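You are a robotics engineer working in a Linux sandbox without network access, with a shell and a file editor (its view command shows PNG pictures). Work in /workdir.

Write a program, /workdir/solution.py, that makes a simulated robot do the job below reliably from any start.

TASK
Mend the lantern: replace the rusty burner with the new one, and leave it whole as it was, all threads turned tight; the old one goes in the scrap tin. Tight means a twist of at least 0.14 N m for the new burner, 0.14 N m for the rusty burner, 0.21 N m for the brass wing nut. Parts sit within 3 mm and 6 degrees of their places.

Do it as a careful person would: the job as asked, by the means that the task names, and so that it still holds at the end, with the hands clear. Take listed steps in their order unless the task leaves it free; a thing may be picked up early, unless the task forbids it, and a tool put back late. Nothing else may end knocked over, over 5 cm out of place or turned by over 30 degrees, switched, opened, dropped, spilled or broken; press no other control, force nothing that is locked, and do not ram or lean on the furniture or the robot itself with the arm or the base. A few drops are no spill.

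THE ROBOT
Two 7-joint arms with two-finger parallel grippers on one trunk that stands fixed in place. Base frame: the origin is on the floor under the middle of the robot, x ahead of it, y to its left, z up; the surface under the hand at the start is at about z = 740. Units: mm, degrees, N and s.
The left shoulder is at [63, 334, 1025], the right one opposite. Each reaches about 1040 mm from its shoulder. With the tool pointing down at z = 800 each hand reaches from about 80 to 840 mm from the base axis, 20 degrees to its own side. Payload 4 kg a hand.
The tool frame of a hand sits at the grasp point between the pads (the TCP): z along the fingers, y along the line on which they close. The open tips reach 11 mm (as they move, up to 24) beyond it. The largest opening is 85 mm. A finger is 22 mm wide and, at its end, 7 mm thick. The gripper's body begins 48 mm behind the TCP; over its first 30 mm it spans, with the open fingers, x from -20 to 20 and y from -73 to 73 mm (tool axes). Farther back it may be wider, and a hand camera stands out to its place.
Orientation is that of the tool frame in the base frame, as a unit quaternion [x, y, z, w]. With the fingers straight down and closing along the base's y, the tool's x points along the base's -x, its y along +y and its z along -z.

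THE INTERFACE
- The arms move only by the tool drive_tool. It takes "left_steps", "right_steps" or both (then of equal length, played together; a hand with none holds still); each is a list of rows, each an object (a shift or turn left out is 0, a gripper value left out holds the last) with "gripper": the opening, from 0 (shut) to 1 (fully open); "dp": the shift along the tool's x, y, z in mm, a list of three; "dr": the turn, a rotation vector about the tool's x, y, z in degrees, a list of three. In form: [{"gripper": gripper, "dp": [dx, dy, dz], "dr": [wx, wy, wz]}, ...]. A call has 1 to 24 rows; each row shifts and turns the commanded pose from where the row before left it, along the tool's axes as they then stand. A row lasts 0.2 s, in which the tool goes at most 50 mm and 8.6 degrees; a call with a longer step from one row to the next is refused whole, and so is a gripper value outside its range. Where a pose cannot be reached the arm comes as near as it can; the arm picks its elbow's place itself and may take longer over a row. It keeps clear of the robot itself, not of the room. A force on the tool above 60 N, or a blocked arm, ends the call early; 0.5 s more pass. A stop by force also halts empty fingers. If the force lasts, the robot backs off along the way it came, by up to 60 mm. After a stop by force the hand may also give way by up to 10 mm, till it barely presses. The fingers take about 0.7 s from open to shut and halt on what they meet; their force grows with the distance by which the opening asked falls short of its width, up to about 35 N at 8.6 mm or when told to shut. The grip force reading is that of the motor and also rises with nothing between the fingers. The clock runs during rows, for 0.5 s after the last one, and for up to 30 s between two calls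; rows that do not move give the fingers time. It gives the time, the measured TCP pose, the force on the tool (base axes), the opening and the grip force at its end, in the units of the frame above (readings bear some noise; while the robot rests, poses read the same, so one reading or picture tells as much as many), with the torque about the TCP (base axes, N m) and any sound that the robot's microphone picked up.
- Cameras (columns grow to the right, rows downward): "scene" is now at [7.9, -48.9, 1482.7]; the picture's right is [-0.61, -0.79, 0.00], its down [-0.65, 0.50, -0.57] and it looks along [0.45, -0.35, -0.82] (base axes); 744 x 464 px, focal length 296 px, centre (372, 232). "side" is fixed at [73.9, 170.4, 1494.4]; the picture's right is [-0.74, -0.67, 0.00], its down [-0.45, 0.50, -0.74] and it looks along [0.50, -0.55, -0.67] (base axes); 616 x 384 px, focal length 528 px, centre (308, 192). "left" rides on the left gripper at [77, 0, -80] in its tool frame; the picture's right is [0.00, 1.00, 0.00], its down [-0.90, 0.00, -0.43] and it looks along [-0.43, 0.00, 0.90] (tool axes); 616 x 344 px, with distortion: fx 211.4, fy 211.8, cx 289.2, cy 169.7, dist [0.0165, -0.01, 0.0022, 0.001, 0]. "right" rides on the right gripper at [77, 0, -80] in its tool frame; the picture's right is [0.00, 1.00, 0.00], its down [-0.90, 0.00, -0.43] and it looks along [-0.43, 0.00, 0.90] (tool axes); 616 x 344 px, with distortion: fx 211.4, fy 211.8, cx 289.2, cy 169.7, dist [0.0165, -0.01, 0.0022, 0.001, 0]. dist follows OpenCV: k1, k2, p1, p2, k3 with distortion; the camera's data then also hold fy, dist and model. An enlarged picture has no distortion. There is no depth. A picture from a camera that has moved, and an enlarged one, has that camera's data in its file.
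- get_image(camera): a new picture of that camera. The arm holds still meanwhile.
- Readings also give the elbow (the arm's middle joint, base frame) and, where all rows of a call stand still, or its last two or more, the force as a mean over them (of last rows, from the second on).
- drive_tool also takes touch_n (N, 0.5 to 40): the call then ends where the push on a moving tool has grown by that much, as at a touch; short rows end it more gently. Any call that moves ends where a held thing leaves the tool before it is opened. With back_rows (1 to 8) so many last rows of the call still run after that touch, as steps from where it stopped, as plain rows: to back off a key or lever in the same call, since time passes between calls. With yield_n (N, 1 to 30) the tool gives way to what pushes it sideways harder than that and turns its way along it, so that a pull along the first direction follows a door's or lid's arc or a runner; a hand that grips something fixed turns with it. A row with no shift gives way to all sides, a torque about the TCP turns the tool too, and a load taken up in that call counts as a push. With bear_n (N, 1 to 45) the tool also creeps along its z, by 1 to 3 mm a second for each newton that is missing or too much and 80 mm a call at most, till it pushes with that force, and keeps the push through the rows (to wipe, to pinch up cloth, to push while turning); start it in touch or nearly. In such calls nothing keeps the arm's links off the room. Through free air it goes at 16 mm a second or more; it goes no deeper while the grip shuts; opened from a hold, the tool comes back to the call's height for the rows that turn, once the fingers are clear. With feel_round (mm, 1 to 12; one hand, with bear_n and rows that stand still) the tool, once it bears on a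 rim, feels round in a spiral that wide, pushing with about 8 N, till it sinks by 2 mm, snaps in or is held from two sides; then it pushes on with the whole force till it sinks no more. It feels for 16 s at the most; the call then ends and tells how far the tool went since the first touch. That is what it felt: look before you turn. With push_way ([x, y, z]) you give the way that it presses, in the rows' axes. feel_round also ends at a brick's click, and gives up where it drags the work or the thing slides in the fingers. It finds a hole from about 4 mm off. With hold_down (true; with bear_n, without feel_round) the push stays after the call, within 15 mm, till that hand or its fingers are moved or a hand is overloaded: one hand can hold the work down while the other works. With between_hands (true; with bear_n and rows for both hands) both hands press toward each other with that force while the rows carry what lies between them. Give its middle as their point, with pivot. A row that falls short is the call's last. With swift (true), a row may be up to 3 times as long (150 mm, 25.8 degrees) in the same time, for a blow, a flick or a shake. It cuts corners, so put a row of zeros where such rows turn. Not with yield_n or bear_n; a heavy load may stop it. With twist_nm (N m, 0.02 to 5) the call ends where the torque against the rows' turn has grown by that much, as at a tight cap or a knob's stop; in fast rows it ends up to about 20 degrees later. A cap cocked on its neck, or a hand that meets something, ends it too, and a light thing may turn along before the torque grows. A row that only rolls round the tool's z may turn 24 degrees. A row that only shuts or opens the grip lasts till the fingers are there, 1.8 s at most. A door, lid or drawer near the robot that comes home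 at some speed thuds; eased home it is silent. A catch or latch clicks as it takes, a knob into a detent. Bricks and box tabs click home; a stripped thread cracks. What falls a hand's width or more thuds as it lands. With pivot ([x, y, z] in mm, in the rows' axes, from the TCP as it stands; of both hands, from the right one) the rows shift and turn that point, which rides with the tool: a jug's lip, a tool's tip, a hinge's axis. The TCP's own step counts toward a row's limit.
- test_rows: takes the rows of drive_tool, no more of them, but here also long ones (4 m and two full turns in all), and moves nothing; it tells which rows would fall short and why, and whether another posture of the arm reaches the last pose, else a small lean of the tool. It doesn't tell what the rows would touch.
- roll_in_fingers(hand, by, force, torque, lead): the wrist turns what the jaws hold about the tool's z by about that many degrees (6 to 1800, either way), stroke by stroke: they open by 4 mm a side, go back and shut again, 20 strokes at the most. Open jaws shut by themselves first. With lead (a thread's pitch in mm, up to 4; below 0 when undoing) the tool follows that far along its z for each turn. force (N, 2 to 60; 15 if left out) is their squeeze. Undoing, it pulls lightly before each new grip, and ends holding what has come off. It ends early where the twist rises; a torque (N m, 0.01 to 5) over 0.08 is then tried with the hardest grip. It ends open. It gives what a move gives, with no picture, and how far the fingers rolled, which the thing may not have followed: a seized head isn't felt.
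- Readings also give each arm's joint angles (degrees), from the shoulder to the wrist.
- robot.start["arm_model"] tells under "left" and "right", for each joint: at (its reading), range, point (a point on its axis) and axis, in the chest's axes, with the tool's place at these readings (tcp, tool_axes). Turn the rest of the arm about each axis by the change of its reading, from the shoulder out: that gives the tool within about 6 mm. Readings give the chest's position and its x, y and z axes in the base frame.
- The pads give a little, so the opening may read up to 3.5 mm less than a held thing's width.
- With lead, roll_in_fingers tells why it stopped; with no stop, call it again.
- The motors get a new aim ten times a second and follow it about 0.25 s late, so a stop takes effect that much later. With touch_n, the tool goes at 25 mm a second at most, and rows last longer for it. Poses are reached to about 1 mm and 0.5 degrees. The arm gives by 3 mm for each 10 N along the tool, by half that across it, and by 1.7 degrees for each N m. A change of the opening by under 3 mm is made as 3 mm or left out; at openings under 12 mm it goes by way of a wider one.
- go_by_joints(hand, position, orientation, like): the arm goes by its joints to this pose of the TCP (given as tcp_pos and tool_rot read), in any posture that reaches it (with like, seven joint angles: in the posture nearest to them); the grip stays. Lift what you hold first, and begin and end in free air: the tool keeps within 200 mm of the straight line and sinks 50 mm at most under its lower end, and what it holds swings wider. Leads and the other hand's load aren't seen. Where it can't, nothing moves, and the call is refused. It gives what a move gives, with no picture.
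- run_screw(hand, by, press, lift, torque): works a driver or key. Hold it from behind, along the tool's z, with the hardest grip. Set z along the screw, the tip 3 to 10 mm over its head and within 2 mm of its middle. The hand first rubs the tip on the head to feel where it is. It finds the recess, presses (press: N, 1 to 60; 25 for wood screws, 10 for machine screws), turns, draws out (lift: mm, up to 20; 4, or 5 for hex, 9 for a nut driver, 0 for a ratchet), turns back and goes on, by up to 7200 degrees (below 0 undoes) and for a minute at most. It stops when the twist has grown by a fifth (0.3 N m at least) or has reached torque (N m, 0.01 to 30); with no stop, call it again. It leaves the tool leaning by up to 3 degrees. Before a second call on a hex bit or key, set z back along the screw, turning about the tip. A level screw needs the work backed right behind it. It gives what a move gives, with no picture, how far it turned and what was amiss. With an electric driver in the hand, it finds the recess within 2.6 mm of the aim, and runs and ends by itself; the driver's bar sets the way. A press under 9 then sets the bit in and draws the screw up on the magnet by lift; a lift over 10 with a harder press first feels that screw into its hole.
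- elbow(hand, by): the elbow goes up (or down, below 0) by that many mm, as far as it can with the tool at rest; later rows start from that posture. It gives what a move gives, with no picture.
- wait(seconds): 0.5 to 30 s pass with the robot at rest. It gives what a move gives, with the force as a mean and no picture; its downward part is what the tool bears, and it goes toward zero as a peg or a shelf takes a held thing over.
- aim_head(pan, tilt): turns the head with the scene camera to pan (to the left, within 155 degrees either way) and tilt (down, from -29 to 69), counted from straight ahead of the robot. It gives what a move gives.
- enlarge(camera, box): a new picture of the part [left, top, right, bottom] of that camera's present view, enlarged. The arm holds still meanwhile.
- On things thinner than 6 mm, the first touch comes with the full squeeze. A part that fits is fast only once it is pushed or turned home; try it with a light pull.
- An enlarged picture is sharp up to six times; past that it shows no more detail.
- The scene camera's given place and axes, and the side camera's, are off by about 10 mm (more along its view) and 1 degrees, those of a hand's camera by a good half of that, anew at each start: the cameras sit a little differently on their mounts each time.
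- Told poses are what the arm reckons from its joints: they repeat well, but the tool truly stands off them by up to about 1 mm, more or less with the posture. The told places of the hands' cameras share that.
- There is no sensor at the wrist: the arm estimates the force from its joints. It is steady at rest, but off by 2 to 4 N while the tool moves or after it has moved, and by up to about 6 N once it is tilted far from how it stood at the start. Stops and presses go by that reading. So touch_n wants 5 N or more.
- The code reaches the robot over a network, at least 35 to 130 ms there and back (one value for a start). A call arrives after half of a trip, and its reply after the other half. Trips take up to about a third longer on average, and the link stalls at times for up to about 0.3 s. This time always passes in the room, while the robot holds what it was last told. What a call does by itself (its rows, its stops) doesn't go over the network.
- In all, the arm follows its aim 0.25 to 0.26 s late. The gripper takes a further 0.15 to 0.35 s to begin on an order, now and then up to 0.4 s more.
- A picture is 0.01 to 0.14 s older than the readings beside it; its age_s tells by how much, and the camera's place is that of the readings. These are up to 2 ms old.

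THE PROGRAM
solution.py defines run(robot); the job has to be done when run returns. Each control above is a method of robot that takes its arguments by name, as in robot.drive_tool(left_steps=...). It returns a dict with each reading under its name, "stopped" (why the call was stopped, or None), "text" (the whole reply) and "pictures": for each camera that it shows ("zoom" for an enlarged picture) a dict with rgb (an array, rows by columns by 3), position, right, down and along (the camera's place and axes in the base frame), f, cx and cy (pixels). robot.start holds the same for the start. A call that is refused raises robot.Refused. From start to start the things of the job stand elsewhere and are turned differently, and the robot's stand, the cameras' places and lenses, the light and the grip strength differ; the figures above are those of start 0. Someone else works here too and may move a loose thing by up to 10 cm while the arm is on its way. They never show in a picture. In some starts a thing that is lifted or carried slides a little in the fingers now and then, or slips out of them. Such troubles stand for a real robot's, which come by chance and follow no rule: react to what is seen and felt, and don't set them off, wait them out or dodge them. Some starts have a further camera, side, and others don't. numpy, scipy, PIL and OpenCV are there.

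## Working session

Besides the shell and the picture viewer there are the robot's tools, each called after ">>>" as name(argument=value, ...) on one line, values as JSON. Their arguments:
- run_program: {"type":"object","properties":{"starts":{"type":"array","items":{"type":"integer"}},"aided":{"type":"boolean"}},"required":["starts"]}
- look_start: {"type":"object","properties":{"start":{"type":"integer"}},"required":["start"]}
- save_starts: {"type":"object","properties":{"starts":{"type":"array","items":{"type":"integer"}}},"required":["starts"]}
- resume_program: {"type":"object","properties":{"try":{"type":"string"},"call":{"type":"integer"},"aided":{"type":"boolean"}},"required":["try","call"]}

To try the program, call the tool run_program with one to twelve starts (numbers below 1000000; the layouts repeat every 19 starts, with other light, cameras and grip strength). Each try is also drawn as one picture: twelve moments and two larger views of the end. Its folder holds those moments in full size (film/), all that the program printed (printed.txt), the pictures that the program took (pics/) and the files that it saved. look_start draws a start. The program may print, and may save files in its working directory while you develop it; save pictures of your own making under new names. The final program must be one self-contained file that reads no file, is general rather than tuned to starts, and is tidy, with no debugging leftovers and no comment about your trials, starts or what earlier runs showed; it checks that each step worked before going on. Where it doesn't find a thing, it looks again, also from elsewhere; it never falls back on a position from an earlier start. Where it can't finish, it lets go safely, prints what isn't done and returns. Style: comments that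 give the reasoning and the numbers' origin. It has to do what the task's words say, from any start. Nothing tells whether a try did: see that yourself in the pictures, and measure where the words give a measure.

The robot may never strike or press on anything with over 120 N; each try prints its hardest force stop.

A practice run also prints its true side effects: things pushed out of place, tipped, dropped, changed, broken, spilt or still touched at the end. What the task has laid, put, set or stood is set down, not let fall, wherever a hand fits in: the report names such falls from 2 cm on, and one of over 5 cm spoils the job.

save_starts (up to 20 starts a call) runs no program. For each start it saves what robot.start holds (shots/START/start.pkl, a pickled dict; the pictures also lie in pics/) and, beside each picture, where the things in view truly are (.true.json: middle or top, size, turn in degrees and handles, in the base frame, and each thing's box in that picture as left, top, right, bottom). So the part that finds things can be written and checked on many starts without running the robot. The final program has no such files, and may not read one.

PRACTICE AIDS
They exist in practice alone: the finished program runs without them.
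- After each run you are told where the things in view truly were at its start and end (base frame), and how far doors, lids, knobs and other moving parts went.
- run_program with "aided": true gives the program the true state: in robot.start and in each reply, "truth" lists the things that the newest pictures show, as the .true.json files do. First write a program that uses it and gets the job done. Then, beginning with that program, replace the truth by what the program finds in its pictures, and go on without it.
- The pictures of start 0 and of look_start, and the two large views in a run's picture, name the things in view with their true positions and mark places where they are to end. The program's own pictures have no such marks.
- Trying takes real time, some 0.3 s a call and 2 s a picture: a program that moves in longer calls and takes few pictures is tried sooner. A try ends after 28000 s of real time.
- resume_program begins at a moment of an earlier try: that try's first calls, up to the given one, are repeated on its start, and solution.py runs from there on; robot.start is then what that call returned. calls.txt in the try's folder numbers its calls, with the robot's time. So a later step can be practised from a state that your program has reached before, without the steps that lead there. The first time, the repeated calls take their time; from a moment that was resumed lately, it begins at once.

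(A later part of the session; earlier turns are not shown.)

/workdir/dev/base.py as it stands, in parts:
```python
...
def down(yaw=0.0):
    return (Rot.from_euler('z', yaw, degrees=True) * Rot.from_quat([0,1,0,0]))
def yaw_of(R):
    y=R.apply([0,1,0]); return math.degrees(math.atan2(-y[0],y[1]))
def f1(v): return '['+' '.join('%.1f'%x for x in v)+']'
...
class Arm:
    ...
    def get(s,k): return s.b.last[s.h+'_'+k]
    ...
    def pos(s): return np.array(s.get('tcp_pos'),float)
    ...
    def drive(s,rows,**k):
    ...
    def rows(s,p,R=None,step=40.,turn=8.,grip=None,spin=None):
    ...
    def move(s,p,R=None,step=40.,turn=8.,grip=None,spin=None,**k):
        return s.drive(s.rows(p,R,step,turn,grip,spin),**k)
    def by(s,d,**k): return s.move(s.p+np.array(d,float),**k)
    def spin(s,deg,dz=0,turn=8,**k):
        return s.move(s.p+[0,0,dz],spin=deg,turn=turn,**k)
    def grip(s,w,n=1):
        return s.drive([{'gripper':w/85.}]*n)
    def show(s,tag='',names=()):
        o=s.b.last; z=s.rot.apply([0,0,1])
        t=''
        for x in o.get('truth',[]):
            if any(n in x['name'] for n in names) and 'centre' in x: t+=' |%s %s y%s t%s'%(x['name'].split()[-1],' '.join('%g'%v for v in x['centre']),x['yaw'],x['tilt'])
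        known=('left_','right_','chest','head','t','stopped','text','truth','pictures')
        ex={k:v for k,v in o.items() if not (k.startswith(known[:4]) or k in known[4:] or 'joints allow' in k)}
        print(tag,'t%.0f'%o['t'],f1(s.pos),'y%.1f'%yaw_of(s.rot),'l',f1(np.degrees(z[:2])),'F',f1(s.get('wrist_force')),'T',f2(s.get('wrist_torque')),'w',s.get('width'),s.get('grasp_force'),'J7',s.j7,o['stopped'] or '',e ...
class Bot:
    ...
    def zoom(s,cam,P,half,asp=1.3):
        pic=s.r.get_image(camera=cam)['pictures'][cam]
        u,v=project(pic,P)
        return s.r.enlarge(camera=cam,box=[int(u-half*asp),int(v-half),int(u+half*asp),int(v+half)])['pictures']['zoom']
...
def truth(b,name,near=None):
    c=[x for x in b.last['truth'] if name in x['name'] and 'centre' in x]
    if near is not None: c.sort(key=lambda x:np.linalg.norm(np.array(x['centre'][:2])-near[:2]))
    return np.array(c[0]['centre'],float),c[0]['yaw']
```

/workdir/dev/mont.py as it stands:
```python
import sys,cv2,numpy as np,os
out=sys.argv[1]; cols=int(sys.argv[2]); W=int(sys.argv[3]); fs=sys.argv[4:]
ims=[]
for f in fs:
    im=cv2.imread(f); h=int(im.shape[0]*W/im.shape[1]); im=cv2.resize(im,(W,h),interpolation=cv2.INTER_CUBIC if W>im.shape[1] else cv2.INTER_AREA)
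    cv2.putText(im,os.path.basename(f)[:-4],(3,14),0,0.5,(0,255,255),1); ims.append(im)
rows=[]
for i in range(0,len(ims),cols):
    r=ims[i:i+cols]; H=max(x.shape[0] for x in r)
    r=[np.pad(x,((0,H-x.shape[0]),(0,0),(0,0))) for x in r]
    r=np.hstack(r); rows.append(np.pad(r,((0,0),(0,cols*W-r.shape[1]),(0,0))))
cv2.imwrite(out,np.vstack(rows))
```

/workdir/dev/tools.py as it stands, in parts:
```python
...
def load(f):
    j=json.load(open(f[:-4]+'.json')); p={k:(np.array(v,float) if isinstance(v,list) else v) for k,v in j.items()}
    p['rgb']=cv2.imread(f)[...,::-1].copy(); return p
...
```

```bash
cd /workdir/runs/008*; head -45 printed.txt
```

```text
grip y-95.1 [513.7 -331.3 913.2] F [1.6 1.6 0.6] Tz -0.07 w 13.9 | nut 896.0 -95.0 tank -95.0 0 LF [-1.3 -0.8 -1.0]  
cw y-102.3 [513.5 -331.0 913.2] F [-1.7 0.4 1.3] Tz 0.16 w 13.9 | nut 896.0 -102.0 tank -95.0 0 LF [-1.2 -0.8 -0.8]  
cw y-110.0 [513.7 -330.6 913.1] F [-1.4 0.5 1.2] Tz 0.12 w 13.9 | nut 896.0 -102.0 tank -95.0 0 LF [-1.5 -0.9 -0.9]  
cw y-117.3 [513.6 -330.5 913.1] F [-0.3 -1.9 0.0] Tz 0.0 w 13.6 | nut 896.0 -102.0 tank -95.0 0 LF [-1.3 -0.9 -0.9]  
cw y-124.6 [513.5 -330.5 913.1] F [0.1 1.1 0.6] Tz 0.19 w 12.9 | nut 896.0 -103.0 tank -95.0 0 LF [-1.3 -0.9 -0.8]  
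cw y-132.2 [513.8 -330.6 913.1] F [-2.5 1.9 -1.1] Tz 0.0 w 12.9 | nut 896.0 -110.0 tank -98.0 0 LF [-1.5 -0.7 -0.9]  
cw y-139.8 [514.3 -331.0 913.1] F [-0.3 2.1 -1.1] Tz 0.13 w 12.9 | nut 896.0 -117.0 tank -105.0 0 LF [-1.2 -0.7 -1.0]  
cw y-147.5 [514.1 -331.1 913.1] F [0.0 1.4 -0.3] Tz -0.11 w 12.9 | nut 896.0 -125.0 tank -113.0 0 LF [-1.4 -0.7 -0.8]  
[[-0.   -1.    0.  ]
 [-0.5   0.   -0.87]
 [ 0.87 -0.   -0.5 ]]
L t24 [560.0 -82.0 909.6] y89.8 l [-0.2 -49.5] F [1.1 -0.1 -0.6] T [0.05 0.00 -0.22] w 50.3 0.0 J7 126.9   
L t26 [560.5 -212.1 835.2] y89.7 l [-0.3 -49.5] F [0.5 0.4 0.3] T [0.26 -0.06 -0.07] w 50.3 0.1 J7 127.7   
L t28 [560.1 -211.8 835.0] y89.7 l [-0.3 -49.6] F [1.2 -0.1 0.7] T [0.33 -0.14 -0.28] w 11.6 35.1 J7 127.8   
held y-152.2 [514.1 -330.9 913.1] F [-0.3 1.5 1.5] Tz 0.15 w 12.9 | nut 896.0 -130.0 tank -113.0 0 LF [1.0 -0.1 0.8]  
held y-157.2 [513.9 -330.8 913.1] F [-0.1 -0.9 0.0] Tz 0.12 w 12.9 | nut 896.0 -134.0 tank -113.0 0 LF [1.5 -0.5 0.7]  
held y-162.2 [513.7 -330.6 913.1] F [0.1 0.8 -0.3] Tz 0.12 w 13.3 | nut 896.0 -139.0 tank -113.0 0 LF [1.5 0.2 0.9]  
held y-166.8 [513.5 -330.5 913.1] F [-1.2 0.7 -1.9] Tz 0.22 w 13.3 | nut 896.0 -143.0 tank -113.0 0 LF [1.9 0.2 1.1]  
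held y-171.9 [513.5 -330.5 913.1] F [0.6 1.7 -0.3] Tz 0.32 w 13.3 | nut 896.0 -148.0 tank -113.0 0 LF [2.0 0.2 1.1]  
held y-176.7 [513.6 -330.4 913.1] F [-3.2 1.3 1.1] Tz 0.38 w 13.3 | nut 896.0 -153.0 tank -113.0 0 LF [2.8 -0.5 0.8]  
held y178.3 [513.6 -330.5 913.1] F [-2.2 2.2 0.7] Tz 0.31 w 13.3 | nut 896.0 -157.0 tank -113.0 0 LF [2.8 -0.1 1.1]  
held y173.1 [513.4 -330.3 913.1] F [-1.8 2.3 0.4] Tz 0.4 w 13.3 | nut 896.0 -162.0 tank -114.0 0 LF [3.6 -0.5 0.6]  
held y168.3 [513.4 -330.2 913.1] F [-2.0 1.3 1.9] Tz 0.55 w 13.3 | nut 896.0 -167.0 tank -114.0 0 LF [3.4 -0.4 0.8]  
held y163.7 [513.3 -330.2 913.1] F [-2.0 3.3 2.3] Tz 0.39 w 13.6 | nut 896.0 -171.0 tank -114.0 0 LF [3.9 -1.0 0.8]  
held y158.4 [513.3 -330.1 913.1] F [-1.9 2.6 -0.4] Tz 0.57 w 13.6 | nut 896.0 -176.0 tank -114.0 0 LF [3.9 -0.3 1.0]  
held y153.8 [512.5 -329.8 913.0] F [-3.6 3.6 -0.6] Tz 0.62 w 13.6 | nut 896.0 179.0 tank -114.0 0 LF [4.8 -0.6 1.7]  
held y148.6 [512.6 -329.7 913.0] F [-5.2 3.4 1.2] Tz 0.64 w 13.6 | nut 896.0 174.0 tank -114.0 0 LF [4.7 -1.0 1.3]  
held y143.7 [512.7 -329.4 913.1] F [-5.6 2.6 0.0] Tz 0.75 w 13.9 | nut 896.0 170.0 tank -115.0 0 LF [4.6 -0.2 1.0]  
held y139.1 [512.7 -329.6 913.0] F [-3.1 4.1 0.3] Tz 0.77 w 13.9 | nut 896.0 165.0 tank -115.0 0 LF [5.2 -0.5 1.1]  
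held y134.2 [512.6 -328.9 913.0] F [-2.6 3.5 1.5] Tz 0.7 w 13.9 | nut 896.0 161.0 tank -115.0 0 LF [6.5 -2.2 1.0]  
held y129.1 [512.6 -329.2 913.0] F [-4.6 3.2 0.2] Tz 0.6 w 13.9 | nut 896.0 156.0 tank -115.0 0 LF [6.2 -1.4 0.9]  
held y124.3 [512.2 -328.7 913.0] F [-3.8 2.8 1.6] Tz 0.87 w 14.3 | nut 896.0 151.0 tank -115.0 0 LF [7.3 -1.9 1.2]  
held y119.3 [512.2 -328.9 913.0] F [-5.2 5.1 3.0] Tz 0.95 w 14.3 | nut 896.0 146.0 tank -116.0 0 LF [7.5 -2.0 1.2]  
held y114.7 [512.1 -328.8 913.0] F [-5.7 5.5 0.9] Tz 0.97 w 14.3 | nut 896.0 142.0 tank -116.0 0 LF [6.5 -2.8 1.9]  
held y109.8 [511.9 -328.6 913.1] F [-5.1 3.8 1.3] Tz 1.06 w 14.3 | nut 896.0 137.0 tank -116.0 0 LF [6.6 -3.3 1.0]  
held y104.8 [511.4 -328.2 913.1] F [-6.3 4.8 1.0] Tz 0.97 w 15.0 | nut 896.0 133.0 tank -116.0 0 LF [6.5 -3.3 0.3]  
held y99.7 [511.5 -328.3 913.1] F [-6.5 3.5 0.6] Tz 1.01 w 15.0 | nut 896.0 128.0 tank -116.0 0 LF [6.6 -3.6 0.5]  
held y94.9 [511.5 -328.3 913.1] F [-6.5 5.1 1.1] Tz 1.16 w 15.0 | nut 896.0 123.0 tank -116.0 0 LF [6.9 -4.0 0.5]  
open y97.0 [509.8 -327.5 913.0] F [0.0 0.1 -1.1] Tz -0.05 w 24.5 | nut 896.0 123.0 tank -117.0 0 LF [0.9 1.3 0.9]  
up y96.9 [513.7 -331.4 943.0] F [-0.9 1.3 -1.0] Tz -0.09 w 24.5 | nut 896.0 123.0 tank -117.0 0 LF [0.7 0.9 0.7]  
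```

```bash
cd /workdir; cat >> dev/base.py <<'E'
def tank(b):
    return [x for x in b.last['truth'] if 'tank' in x['name']][0]
def sh(A,tag,name='nut'):
    b=A.b; tk=tank(b)
    try:
        c=[x for x in b.last['truth'] if name in x['name'] and 'centre' in x]; c.sort(key=lambda x:np.linalg.norm(np.array(x['centre'][:2])-A.pos[:2])); c=c[0]; c='%s y%g t%g'%(' '.join('%g'%v for v in c['centre']),c['yaw'],c['tilt'])
    except Exception: c='?'
    print(tag,f1(A.pos),'y%.1f'%yaw_of(A.rot),'F',f1(A.get('wrist_force')),'Tz',A.get('wrist_torque')[2],'w',A.get('width'),'|',c,'| tank',' '.join('%g'%v for v in tk['centre'][:2]),'y%g t%g'%(tk['yaw'],tk['tilt']),b.last['stopped'] or '',[l for l in b.last['text'].split('\n') if not l.startswith(('left','right','chest','head','t:'))] or '')
def goto(A,p,R=None,**k):
    p=np.array(p,float); A.move(p,R,**k)
    for i in range(2):
        e=p-A.pos
        if np.linalg.norm(e)<0.5: break
        q=A.p+e
        r=A.rows(q+[0,0,2.5]); d=A.R.inv().apply([0,0,-2.5]).round(1).tolist()
        A.drive(r+[{'dp':d}])
def turn_to(A,yaw,p=None,**k):
    d=(yaw-yaw_of(A.R)+180)%360-180
    s=1 if A.h=='right' else -1
    if abs(A.j7+s*d)>172: d-=360*np.sign(d)
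    A.move(A.p if p is None else p,spin=d,turn=22.5 if p is None else 8,**k)
def hold(b,c,phi,e=45):
    L=b.L; a=np.radians(phi); e=np.radians(e)
    u=np.array([np.cos(a),np.sin(a),0]); z=-u*np.cos(e)-np.array([0,0,np.sin(e)]); x=u*np.sin(e)-np.array([0,0,np.cos(e)])
    R=Rot.from_matrix(np.stack([x,np.cross(z,x),z],1))
    tip=np.array([c[0],c[1],778.])+u*48
    tcp=tip-24*z-11*x
    L.move([450,200,1050],grip=0); L.move(L.p,spin=phi+180-yaw_of(L.R)); L.show('L')
    L.move(tcp+u*90+[0,0,60],R); L.show('L'); L.move(tcp+[0,0,12]); L.show('L')
    L.by([0,0,-25],step=2,touch_n=6); L.show('Ltouch')
    L.by([0,0,-4]); L.show('Lpress',('tank',))
E
cat dev/base.py > solution.py; cat >> solution.py <<'E'
def run(robot):
    b=Bot(robot); A=b.R; L=b.L
    c,ty=truth(b,'tank')
    hold(b,c,140)
    b.zoom('side',[519,-240,850],130); robot.get_image(camera='scene')
    for k,P in enumerate(([514,-331.],[524,-211.])):
        c,y=truth(b,'nut',np.array(P))
        A.move([A.p[0],A.p[1],1000]); turn_to(A,y+180,[c[0],c[1],1000],grip=22)
        for i in range(14):
            z=913+0.4*i
            A.move([c[0],c[1],z+20]) if i==0 else 0
            A.move([c[0],c[1],z]); A.grip(0); A.spin(180,turn=22.5)
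            if i in (0,5,11,12,13): sh(A,'s%d'%i)
            if i<13: A.grip(22); A.by([0,0,20]); A.spin(-180,turn=22.5)
        A.by([0,0,4]); sh(A,'pull'); A.by([0,0,12]); sh(A,'pull'); b.zoom('right',A.pos-[0,0,25],50)
        A.by([0,0,50]); spot=np.array([400,-560+60*k,0])
        A.move(spot+[0,0,990]); A.move(spot+[0,0,775]); A.by([0,0,-15],step=2,touch_n=5); sh(A,'set'); A.grip(22); A.by([0,0,40]); sh(A,'left')
    A.move([A.p[0],A.p[1],1000])
E
```

```text
(no output)
```

>>> run_program(starts=[0], aided=true)

```text
start 0: the program ran to its end; ended at 329 s after 199 calls; force stops 0; side effects: none; picture: runs/009_start0/film.png
truly, at the start (base frame, mm): lantern tank middle [519.0, -271.0, 820.0], turned -95.0 degrees; globe cup middle [519.0, -271.0, 805.0], turned -95.0 degrees; glass globe middle [519.0, -271.0, 842.0], turned -95.0 degrees; lantern hood middle [519.0, -271.0, 913.0], turned -95.0 degrees; new burner middle [530.0, -48.0, 759.0], turned -162.0 degrees; brass wing nut middle [524.0, -211.0, 896.0], turned -95.0 degrees; brass wing nut middle [514.0, -331.0, 896.0], turned -95.0 degrees; rusty burner middle [519.0, -271.0, 802.0], turned -95.0 degrees; scrap tin top [575.0, -450.0, 744.0], turned -90.0 degrees
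truly, at the end (base frame, mm): lantern tank middle [532.0, -273.0, 820.0], turned -86.0 degrees; globe cup middle [532.0, -274.0, 805.0], turned -86.0 degrees; glass globe middle [530.0, -274.0, 842.0], turned -87.0 degrees; lantern hood middle [532.0, -273.0, 913.0], turned -86.0 degrees; new burner middle [530.0, -48.0, 759.0], turned -162.0 degrees; brass wing nut middle [411.0, -475.0, 750.0], turned -119.0 degrees; brass wing nut middle [400.0, -560.0, 750.0], turned -116.0 degrees; rusty burner middle [532.0, -273.0, 802.0], turned -86.0 degrees; scrap tin top [575.0, -450.0, 744.0], turned -90.0 degrees; scrap tin middle [575.0, -450.0, 757.0], turned -90.0 degrees
-273 y-94 t1  
s11 [514.8 -333.9 918.9] y-94.9 F [1.0 -3.3 1.2] Tz -0.03 w 13.3 | 515 -333 902 y-115 t0 | tank 521 -273 y-96 t0  
s12 [515.0 -334.4 919.4] y-94.8 F [0.4 -1.0 -1.0] Tz -0.04 w 13.3 | 515 -333 902 y65 t1 | tank 522 -274 y-96 t0  
s13 [514.6 -333.9 919.9] y-94.9 F [0.0 -1.1 0.4] Tz 0.0 w 13.3 | 515 -333 903 y-116 t1 | tank 521 -274 y-96 t0  
pull [514.5 -333.0 922.7] y-94.9 F [-0.5 -0.8 -1.4] Tz -0.08 w 13.3 | 515 -332 905 y-116 t1 | tank 521 -273 y-96 t0  
pull [513.2 -330.3 934.6] y-94.9 F [0.2 0.6 -0.5] Tz 0.06 w 13.3 | 513 -329 917 y-116 t1 | tank 522 -273 y-96 t0  
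set [399.9 -561.0 767.2] y-95.0 F [-0.5 1.0 1.6] Tz -0.01 w 13.3 | 400 -560 750 y-116 t0 | tank 522 -273 y-96 t0 stopped in row 6 (right hand): the force on the tool changed by as much as was asked; the commanded pose now lies on the row's line, as far along as the tool got ["stopped in row 6 (right hand): the force on the tool changed by as much as was asked; the commanded pose now lies on the row's line, as far along as the tool got"]
left [400.0 -561.0 807.4] y-95.0 F [-1.1 2.2 -2.7] Tz 0.01 w 22.1 | 400 -560 750 y-116 t0 | tank 522 -273 y-96 t0  
s0 [527.7 -213.4 912.7] y-96.0 F [-1.5 1.0 2.3] Tz 0.06 w 13.9 | 528 -214 896 y84 t0 | tank 522 -273 y-95 t0  
s5 [527.6 -212.6 914.9] y-95.8 F [-1.6 0.7 1.4] Tz -0.13 w 13.9 | 528 -213 898 y-98 t0 | tank 526 -273 y-92 t0  
s11 [528.4 -213.6 917.4] y-96.2 F [-0.4 0.1 1.3] Tz -0.06 w 13.3 | 529 -213 901 y-116 t0 | tank 531 -273 y-88 t0  
s12 [527.6 -212.7 917.3] y-96.2 F [1.9 -0.9 2.2] Tz -0.06 w 13.3 | 528 -214 901 y63 t1 | tank 531 -274 y-87 t0  
s13 [527.6 -212.9 917.2] y-96.0 F [-0.5 0.2 -1.0] Tz 0.0 w 13.3 | 528 -213 901 y-117 t0 | tank 532 -273 y-86 t0  
pull [527.6 -212.8 921.4] y-96.2 F [-0.4 1.6 -1.8] Tz 0.03 w 13.3 | 528 -213 905 y-117 t0 | tank 532 -273 y-86 t0  
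pull [527.8 -213.5 933.4] y-96.2 F [0.5 0.8 -1.8] Tz -0.14 w 13.3 | 528 -214 917 y-117 t0 | tank 532 -273 y-86 t0  
set [399.7 -499.6 763.7] y-96.2 F [-0.5 1.1 1.0] Tz 0.05 w 0.0 | 411 -475 750 y-119 t0 | tank 532 -273 y-86 t0 stopped in row 8 (right hand): the force on the tool changed by as much as was asked; the commanded pose now lies on the row's line, as far along as the tool got ["stopped in row 8 (right hand): the force on the tool changed by as much as was asked; the commanded pose now lies on the row's line, as far along as the tool got"]
left [400.0 -499.5 803.8] y-96.0 F [0.8 0.7 -2.1] Tz -0.09 w 22.1 | 411 -475 750 y-119 t0 | tank 532 -273 y-86 t0
```

```bash
cd /workdir/runs/009*; head -16 printed.txt; cd pics; python3 /workdir/dev/mont.py /tmp/m.jpg 2 700 $(ls *_scene.png | sed -n 2p) *zoom.png
```

```text
L t11 [450.3 200.0 1050.0] y-39.9 l [0.0 -0.3] F [2.2 -1.2 0.0] T [0.17 0.27 -0.08] w 0.0 27.6 J7 -143.7   
L t14 [407.3 -176.1 862.7] y-40.0 l [31.2 -25.8] F [-1.2 0.8 -0.4] T [-0.13 -0.30 -0.01] w 0.0 27.1 J7 -157.5   
L t15 [475.6 -234.3 814.4] y-40.1 l [31.1 -25.9] F [-0.3 -1.2 -0.9] T [0.01 -0.24 0.06] w 0.0 27.0 J7 -150.7   
Ltouch t18 [475.6 -233.9 801.9] y-40.2 l [31.1 -26.1] F [0.9 -2.5 1.7] T [0.47 0.02 0.13] w 0.0 26.3 J7 -151.4 stopped in row 10 (left hand): the force on the tool changed by as much as was asked; the commanded pose now lies on the row's line, as far along as the tool got {'stopped in row 10 (left hand)': "the force on the tool changed by as much as was asked; the commanded pose now lies on the row's line, as far along as the tool got"} 
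Lpress t19 [475.4 -234.1 801.8] y-40.1 l [31.2 -26.2] F [-0.3 -0.4 7.1] T [0.46 0.03 0.10] w 0.0 24.9 J7 -151.6    |tank 519 -271 820 y-95.0 t0
s0 [513.6 -331.5 913.1] y-94.9 F [-0.9 0.9 -1.5] Tz -0.04 w 13.9 | 514 -332 896 y85 t0 | tank 519 -273 y-95 t0  
s5 [515.1 -333.8 916.8] y-94.9 F [1.8 -2.2 -0.1] Tz 0.03 w 13.3 | 516 -332 900 y-115 t1 | tank 521 -273 y-94 t1  
s11 [514.8 -333.9 918.9] y-94.9 F [1.0 -3.3 1.2] Tz -0.03 w 13.3 | 515 -333 902 y-115 t0 | tank 521 -273 y-96 t0  
s12 [515.0 -334.4 919.4] y-94.8 F [0.4 -1.0 -1.0] Tz -0.04 w 13.3 | 515 -333 902 y65 t1 | tank 522 -274 y-96 t0  
s13 [514.6 -333.9 919.9] y-94.9 F [0.0 -1.1 0.4] Tz 0.0 w 13.3 | 515 -333 903 y-116 t1 | tank 521 -274 y-96 t0  
pull [514.5 -333.0 922.7] y-94.9 F [-0.5 -0.8 -1.4] Tz -0.08 w 13.3 | 515 -332 905 y-116 t1 | tank 521 -273 y-96 t0  
pull [513.2 -330.3 934.6] y-94.9 F [0.2 0.6 -0.5] Tz 0.06 w 13.3 | 513 -329 917 y-116 t1 | tank 522 -273 y-96 t0  
set [399.9 -561.0 767.2] y-95.0 F [-0.5 1.0 1.6] Tz -0.01 w 13.3 | 400 -560 750 y-116 t0 | tank 522 -273 y-96 t0 stopped in row 6 (right hand): the force on the tool changed by as much as was asked; the commanded pose now lies on the row's line, as far along as the tool got ["stopped in row 6 (right hand): the force on the tool changed by as much as was asked; the commanded pose now lies on the row's line, as far along as the tool got"]
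left [400.0 -561.0 807.4] y-95.0 F [-1.1 2.2 -2.7] Tz 0.01 w 22.1 | 400 -560 750 y-116 t0 | tank 522 -273 y-96 t0  
s0 [527.7 -213.4 912.7] y-96.0 F [-1.5 1.0 2.3] Tz 0.06 w 13.9 | 528 -214 896 y84 t0 | tank 522 -273 y-95 t0  
s5 [527.6 -212.6 914.9] y-95.8 F [-1.6 0.7 1.4] Tz -0.13 w 13.9 | 528 -213 898 y-98 t0 | tank 526 -273 y-92 t0  
```

View /tmp/m.jpg

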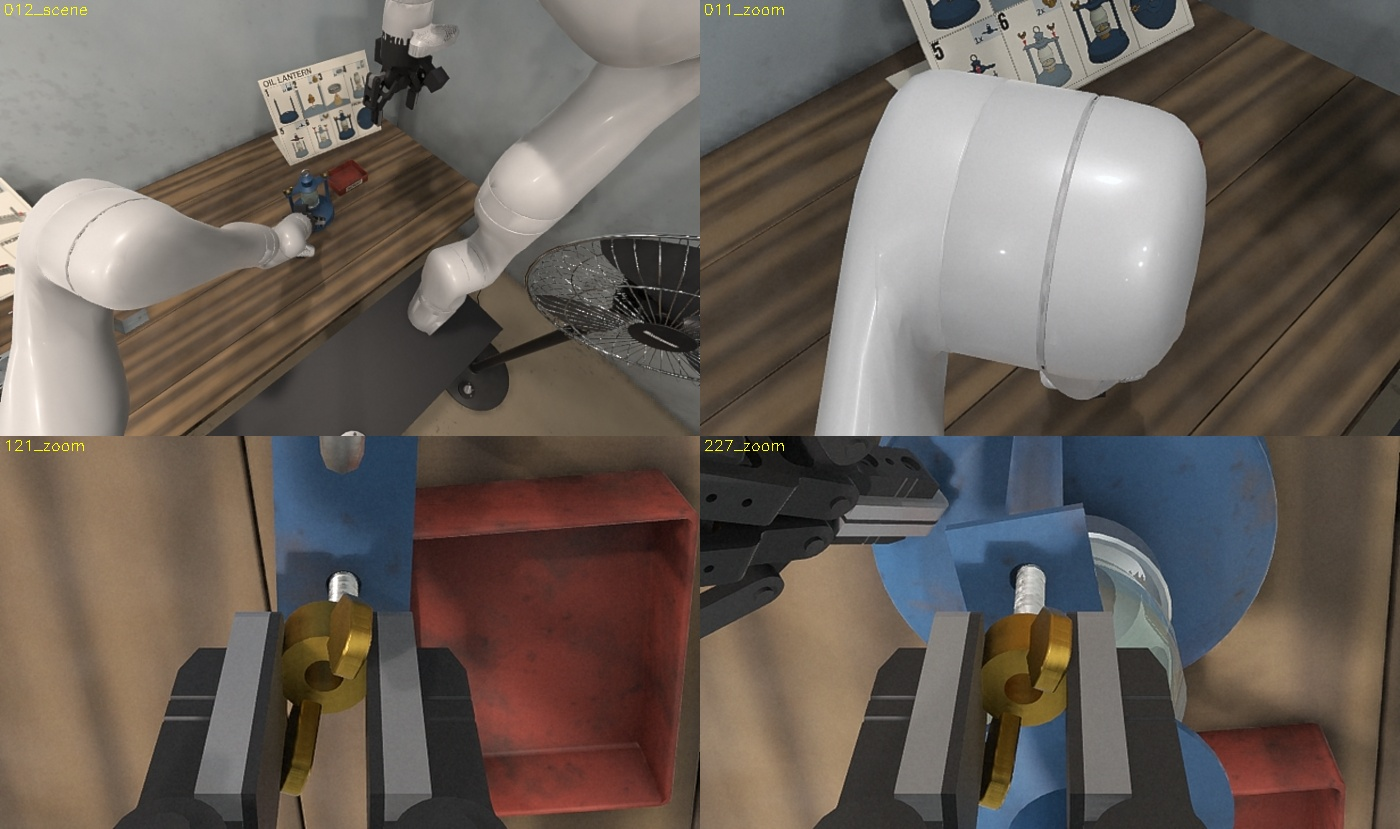

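```bash
cd /workdir; tail -14 runs/009*/calls.txt; cat dev/base.py > solution.py; cat >> solution.py <<'E'
def run(robot):
    b=Bot(robot); A=b.R; L=b.L
    A.R=down(yaw_of(A.rot))
    sh(A,'0')
    A.by([0,0,50]); sh(A,'up'); spot=np.array([400,-500,0])
    A.move(spot+[0,0,990]); sh(A,'over'); A.move(spot+[0,0,775]); sh(A,'down'); A.by([0,0,-15],step=2,touch_n=5); sh(A,'set'); A.grip(22); A.by([0,0,40]); sh(A,'left')
    A.move([A.p[0],A.p[1],1020])
    c,ty=truth(b,'tank'); c[2]=0
    def park(spot,z,name,w):
        A.move([spot[0],spot[1],A.p[2]]); sh(A,'over',name); A.move([spot[0],spot[1],z+8]); sh(A,'down',name); A.by([0,0,-14],step=2,touch_n=5); sh(A,'set',name); A.grip(w); A.by([0,0,70]); sh(A,'left',name); robot.get_image(camera='right'); A.move([A.p[0],A.p[1],1000])
    def pics(z):
        robot.get_image(camera='right'); b.zoom('right',c+[0,0,z],70)
    turn_to(A,ty+180,c+[0,0,1020],grip=55); pics(890)
    A.move(c+[0,0,925]); A.grip(0); sh(A,'hood','hood'); A.by([0,0,5]); sh(A,'hood','hood'); A.by([0,0,20]); sh(A,'hood','hood'); pics(890)
    A.by([0,0,15]); park([380,-380],925-136,'hood',55)
    A.move(c+[0,0,1000],grip=66); A.move(c+[0,0,930]); pics(850)
    A.move(c+[0,0,886]); A.grip(0); sh(A,'globe','glass'); A.by([0,0,20]); sh(A,'globe','glass'); pics(850)
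    A.by([0,0,90]); park([350,-270],886-61,'glass',66)
    A.move(c+[0,0,1000],grip=66); A.move(c+[0,0,930]); pics(805)
    turn_to(A,ty+180+30); A.move(c+[0,0,870]);  pics(805)
    A.move(c+[0,0,822]); sh(A,'cup','cup'); A.grip(0); sh(A,'cup','cup'); A.by([0,0,30]); sh(A,'cup','cup'); pics(830)
    A.by([0,0,90]); park([440,-460],822-59,'cup',66)
    A.move(c+[0,0,1000],grip=46); A.move(c+[0,0,930]); pics(805)
    A.move(c+[0,0,870]);  pics(805)
E
```

```text
186 311.9 s drive_tool
187 313.1 s drive_tool
188 316.0 s drive_tool
189 316.8 s drive_tool
190 317.6 s drive_tool
191 317.7 s get_image
192 317.8 s enlarge
193 318.8 s drive_tool
194 320.9 s drive_tool
195 322.7 s drive_tool
196 324.9 s drive_tool
197 326.2 s drive_tool
198 327.0 s drive_tool
199 328.6 s drive_tool
```

>>> resume_program(try="runs/009_start0", call=190, aided=true)

```text
start 0: the program ran to its end; ended at 388 s after 78 calls; force stops 1, the hardest at 82 N; side effects: none; picture: runs/010_start0/film.png
truly, at the start (base frame, mm): lantern tank middle [519.0, -271.0, 820.0], turned -95.0 degrees; globe cup middle [519.0, -271.0, 805.0], turned -95.0 degrees; glass globe middle [519.0, -271.0, 842.0], turned -95.0 degrees; lantern hood middle [519.0, -271.0, 913.0], turned -95.0 degrees; new burner middle [530.0, -48.0, 759.0], turned -162.0 degrees; brass wing nut middle [524.0, -211.0, 896.0], turned -95.0 degrees; brass wing nut middle [514.0, -331.0, 896.0], turned -95.0 degrees; rusty burner middle [519.0, -271.0, 802.0], turned -95.0 degrees; scrap tin top [575.0, -450.0, 744.0], turned -90.0 degrees
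truly, at the end (base frame, mm): lantern tank middle [451.0, -462.0, 826.0], turned -83.0 degrees; globe cup middle [614.0, -784.0, 746.0], turned 28.0 degrees; glass globe middle [351.0, -271.0, 781.0], turned -87.0 degrees; lantern hood middle [377.0, -377.0, 777.0], turned -105.0 degrees; new burner middle [530.0, -48.0, 759.0], turned -162.0 degrees; brass wing nut middle [414.0, -521.0, 747.0], turned -145.0 degrees; brass wing nut middle [400.0, -560.0, 750.0], turned -116.0 degrees; rusty burner middle [450.0, -464.0, 809.0], turned -83.0 degrees; scrap tin top [575.0, -450.0, 744.0], turned -90.0 degrees; scrap tin middle [575.0, -450.0, 757.0], turned -90.0 degrees; lantern leaflet middle [835.0, -544.0, 873.0], turned -96.0 degrees
-87 t0 | tank 532 -273 y-86 t0  
globe [532.2 -273.3 906.0] y94.1 F [0.3 1.5 -2.0] Tz 0.0 w 42.8 | 532 -275 862 y-87 t0 | tank 532 -273 y-86 t0  
over [350.2 -269.7 995.1] y94.0 F [0.3 -0.1 -1.3] Tz 0.04 w 42.8 | 350 -271 951 y-87 t0 | tank 532 -273 y-86 t0  
down [349.7 -269.8 832.7] y94.1 F [-0.7 0.1 -1.6] Tz -0.13 w 42.8 | 350 -271 788 y-87 t0 | tank 532 -273 y-86 t0  
set [350.5 -270.1 825.4] y94.1 F [-0.2 0.8 1.1] Tz -0.07 w 42.8 | 351 -271 781 y-87 t0 | tank 532 -273 y-86 t0 stopped in row 6 (right hand): the force on the tool changed by as much as was asked; the commanded pose now lies on the row's line, as far along as the tool got ["stopped in row 6 (right hand): the force on the tool changed by as much as was asked; the commanded pose now lies on the row's line, as far along as the tool got"]
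left [351.3 -269.2 896.4] y94.1 F [-0.2 1.0 -0.8] Tz -0.03 w 66.6 | 351 -271 781 y-87 t0 | tank 532 -273 y-86 t0  
cup [532.2 -272.8 821.5] y123.8 F [-0.6 1.6 -0.1] Tz -0.03 w 66.6 | 446 -513 749 y-84 t7 | tank 532 -273 y-86 t0  
cup [531.7 -273.0 823.0] y123.9 F [-0.3 0.4 1.3] Tz -0.01 w 21.8 | 446 -513 749 y-84 t7 | tank 532 -273 y-86 t0  
cup [532.1 -274.3 852.4] y123.8 F [0.1 0.6 -7.5] Tz -0.03 w 21.8 | 446 -513 749 y-84 t7 | tank 530 -272 y-86 t13  
over [439.4 -459.6 942.5] y123.9 F [-0.5 1.3 -3.7] Tz -0.17 w 21.1 | 446 -513 749 y-84 t7 | tank 436 -456 y-85 t23  
down [449.3 -462.0 831.0] y123.8 F [-0.4 2.2 3.1] Tz -0.1 w 21.8 | 614 -784 746 y28 t0 | tank 450 -462 y-83 t5 stopped in row 5 (right hand): the force on the tool passed its limit at 82 N (the readings are from after the stop); the commanded pose is now the measured one ['stops so far: 1, the hardest at 82 N', 'stopped in row 5 (right hand): the force on the tool passed its limit at 82 N (the readings are from after the stop); the commanded pose is now the measured one']
set [448.9 -462.8 830.8] y123.9 F [-0.5 3.0 -0.4] Tz -0.06 w 21.8 | 614 -784 746 y28 t0 | tank 450 -462 y-83 t5 stopped in row 3 (right hand): the force on the tool changed by as much as was asked; the commanded pose now lies on the row's line, as far along as the tool got ['stops so far: 1, the hardest at 82 N', "stopped in row 3 (right hand): the force on the tool changed by as much as was asked; the commanded pose now lies on the row's line, as far along as the tool got"]
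left [447.5 -463.2 900.4] y123.9 F [0.3 0.3 -1.3] Tz -0.1 w 66.3 | 614 -784 746 y28 t0 | tank 451 -462 y-83 t6  ['stops so far: 1, the hardest at 82 N']
```

```bash
cd /workdir; sed -i "s/b.last\['stopped'\] or '',\[l for l in b.last\['text'\].split('\\\\n') if not l.startswith(('left','right','chest','head','t:'))\] or '')/[l[:70] for l in b.last['text'].split('\\\\n') if not l.startswith(('left','right','chest','head','t:'))] or '')/" dev/base.py; cd runs/010*; head -16 printed.txt | cut -c1-300; cd pics; ls *png | tr '\n' ' '; cd ..; python3 /workdir/dev/mont.py /tmp/m.jpg 3 600 $(ls pics/*zoom.png | tail -10 | head -8) film/11*
```

```text
0 [527.9 -213.5 933.4] y-96.2 F [0.5 0.8 -1.8] Tz -0.14 w 13.3 | 528 -214 917 y-117 t0 | tank 532 -273 y-86 t0  
up [527.6 -212.7 983.6] y-96.2 F [-0.6 -0.5 -1.8] Tz -0.01 w 13.3 | 528 -213 967 y-117 t0 | tank 532 -273 y-86 t0  
over [400.4 -500.3 989.4] y-96.1 F [-0.7 2.1 -0.5] Tz -0.05 w 0.0 | 412 -478 750 y-119 t0 | tank 532 -273 y-86 t0 stopped in row 8 (right hand): the held thing left the tool; the commanded pose is now the measured one ['heard: thud', 'stopped in row 8 (right hand): the held thing left the tool; the 
down [399.2 -499.1 774.2] y-96.0 F [-0.7 1.1 0.1] Tz -0.07 w 0.0 | 413 -476 750 y-118 t0 | tank 532 -273 y-86 t0  
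set [400.4 -499.6 763.8] y-96.1 F [-1.5 1.0 1.0] Tz -0.11 w 0.0 | 413 -476 750 y-118 t0 | tank 532 -273 y-86 t0 stopped in row 8 (right hand): the force on the tool changed by as much as was asked; the commanded pose now lies on the row's line, as far along as the tool got ["stopped in row 8 (right 
left [400.0 -499.9 804.1] y-96.1 F [0.0 0.0 -1.7] Tz 0.0 w 22.1 | 413 -476 750 y-118 t0 | tank 532 -273 y-86 t0  
hood [530.9 -273.3 925.1] y94.1 F [-1.2 0.9 1.3] Tz -0.08 w 36.7 | 531 -273 913 y-86 t0 | tank 532 -273 y-86 t0  
hood [530.9 -273.4 930.6] y94.1 F [0.4 1.0 -1.8] Tz 0.02 w 36.7 | 531 -273 918 y-86 t0 | tank 532 -273 y-86 t0  
hood [530.9 -273.5 949.9] y94.1 F [-0.2 1.1 -1.0] Tz -0.02 w 36.7 | 531 -273 938 y-86 t0 | tank 532 -273 y-86 t0  
over [378.4 -380.3 964.4] y94.0 F [0.7 1.0 0.9] Tz -0.04 w 36.7 | 378 -380 952 y-86 t0 | tank 532 -273 y-86 t0  
down [379.0 -379.9 796.8] y94.0 F [-0.5 0.4 -0.8] Tz 0.03 w 36.7 | 379 -380 785 y-86 t0 | tank 532 -273 y-86 t0  
set [379.0 -380.2 788.9] y94.1 F [-0.3 1.1 0.8] Tz -0.07 w 36.7 | 379 -380 777 y-86 t0 | tank 532 -273 y-86 t0 stopped in row 6 (right hand): the force on the tool changed by as much as was asked; the commanded pose now lies on the row's line, as far along as the tool got ["stopped in row 6 (right h
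left [379.1 -379.8 858.8] y94.1 F [-0.9 1.5 0.2] Tz -0.01 w 55.1 | 379 -380 777 y-86 t0 | tank 532 -273 y-86 t0  
globe [532.5 -272.7 886.3] y94.1 F [-0.8 0.2 0.1] Tz -0.06 w 42.8 | 533 -274 842 y-87 t0 | tank 532 -273 y-86 t0  
globe [532.2 -273.3 906.0] y94.1 F [0.3 1.5 -2.0] Tz 0.0 w 42.8 | 532 -275 862 y-87 t0 | tank 532 -273 y-86 t0  
over [350.2 -269.7 995.1] y94.0 F [0.3 -0.1 -1.3] Tz 0.04 w 42.8 | 350 -271 951 y-87 t0 | tank 532 -273 y-86 t0  
236_right.png 237_right.png 238_zoom.png 243_right.png 244_right.png 245_zoom.png 253_right.png 257_right.png 258_right.png 259_zoom.png 263_right.png 264_right.png 265_zoom.png 273_right.png 277_right.png 278_right.png 279_zoom.png 282_right.png 283_right.png 284_zoom.png 288_right.png 289_right.png 290_zoom.png 298_right.png 302_right.png 303_right.png 304_zoom.png 306_right.png 307_right.png 308_zoom.png 
```

View /tmp/m.jpg

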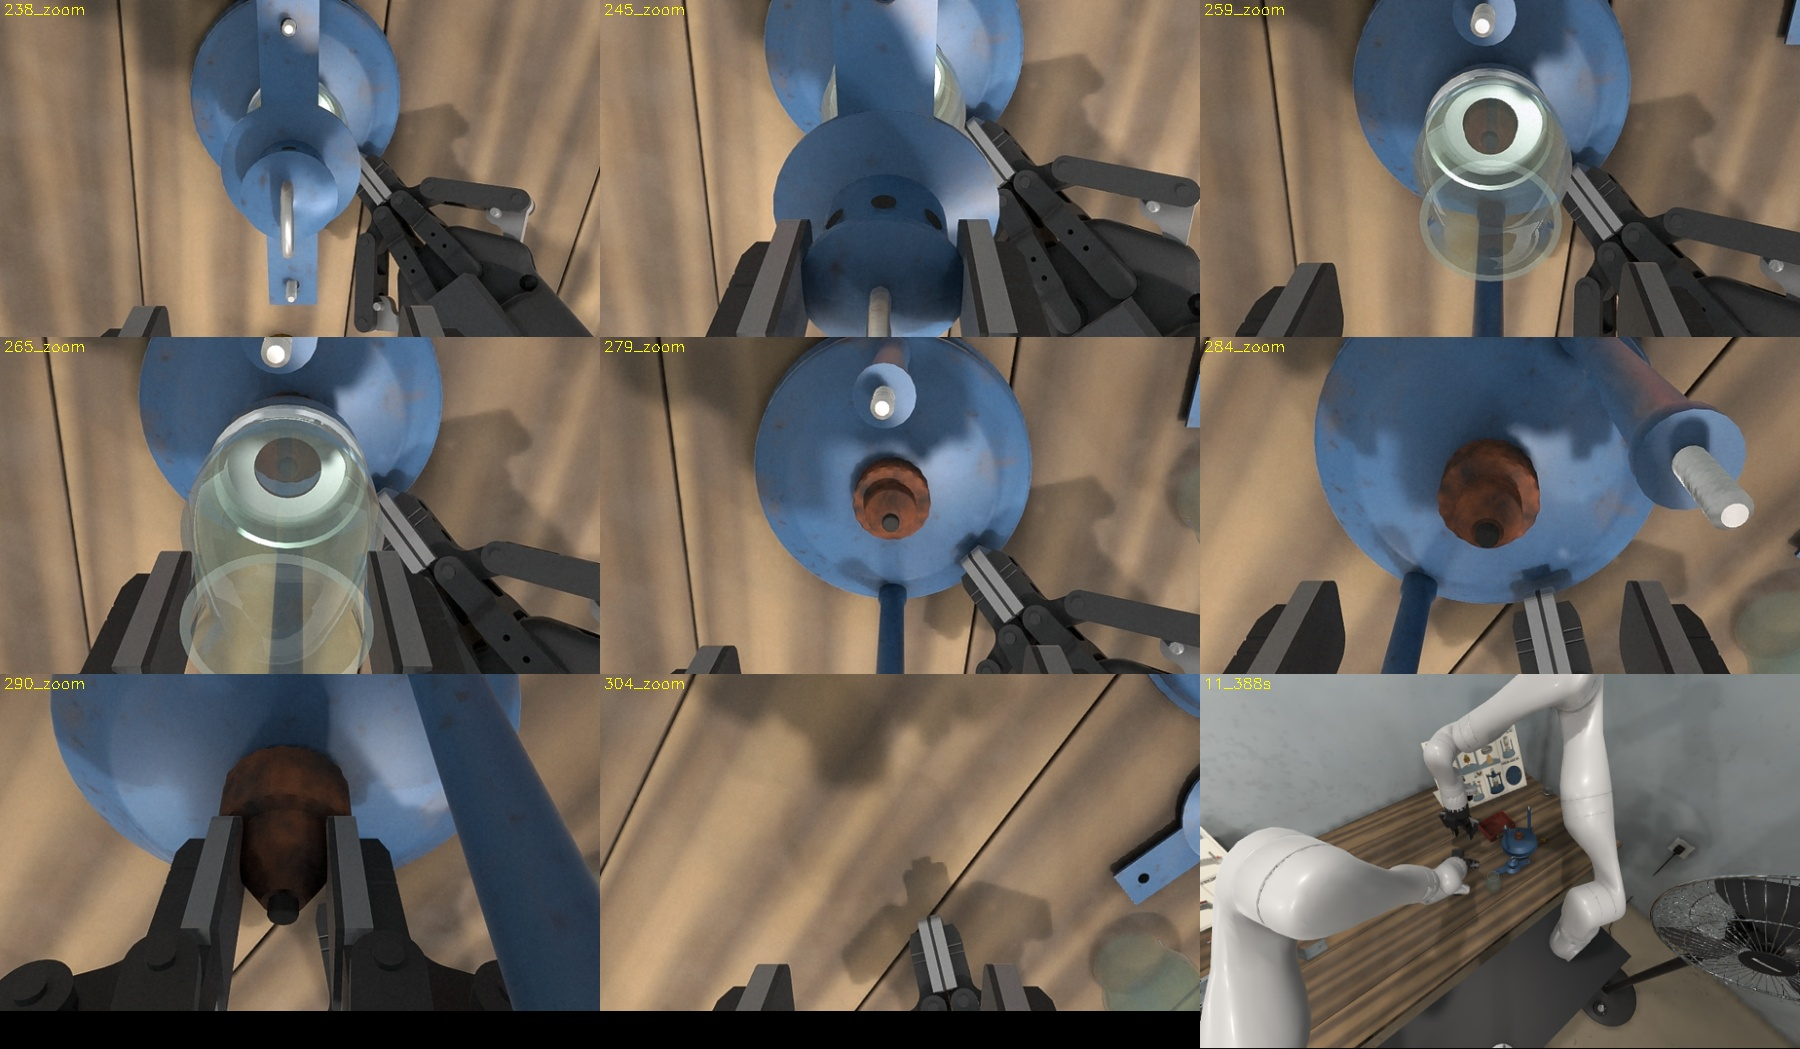

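```bash
cd /workdir; sed -n '215,232p' runs/010*/calls.txt | tr '\n' ';'; wc -l runs/010*/calls.txt; python3 - <<'E'
import json,glob
for f in sorted(glob.glob('/workdir/runs/010_start0/pics/2[56]*.json')):
    j=json.load(open(f)); print(f[-15:],j['position'],list(j.keys())[-2:])
E
ls runs/010*/pics | grep true | head -3; cd runs/010*; python3 /workdir/dev/mont.py /tmp/m.jpg 2 900 pics/259_zoom.png pics/265_zoom.png pics/264_right.png pics/273_right.png
```

```text
215 346.9 s get_image;216 348.3 s drive_tool;217 350.0 s drive_tool;218 351.0 s drive_tool;219 351.1 s get_image;220 351.2 s get_image;221 351.2 s enlarge;222 352.2 s drive_tool;223 354.1 s drive_tool;224 354.9 s drive_tool;225 355.0 s get_image;226 355.0 s get_image;227 355.1 s enlarge;228 356.5 s drive_tool;229 358.0 s drive_tool;230 359.8 s drive_tool;231 361.5 s drive_tool;232 362.7 s drive_tool;268 runs/010_start0/calls.txt
/253_right.json [385.0, -458.0, 938.2] ['model', 'age_s']
/257_right.json [538.3, -351.5, 1009.1] ['model', 'age_s']
/258_right.json [538.3, -351.5, 1009.2] ['model', 'age_s']
s/259_zoom.json [538.3, -351.6, 1009.3] ['cy', 'age_s']
/263_right.json [537.9, -351.8, 985.2] ['model', 'age_s']
/264_right.json [537.9, -351.7, 985.2] ['model', 'age_s']
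s/265_zoom.json [537.9, -351.7, 985.1] ['cy', 'age_s']
```

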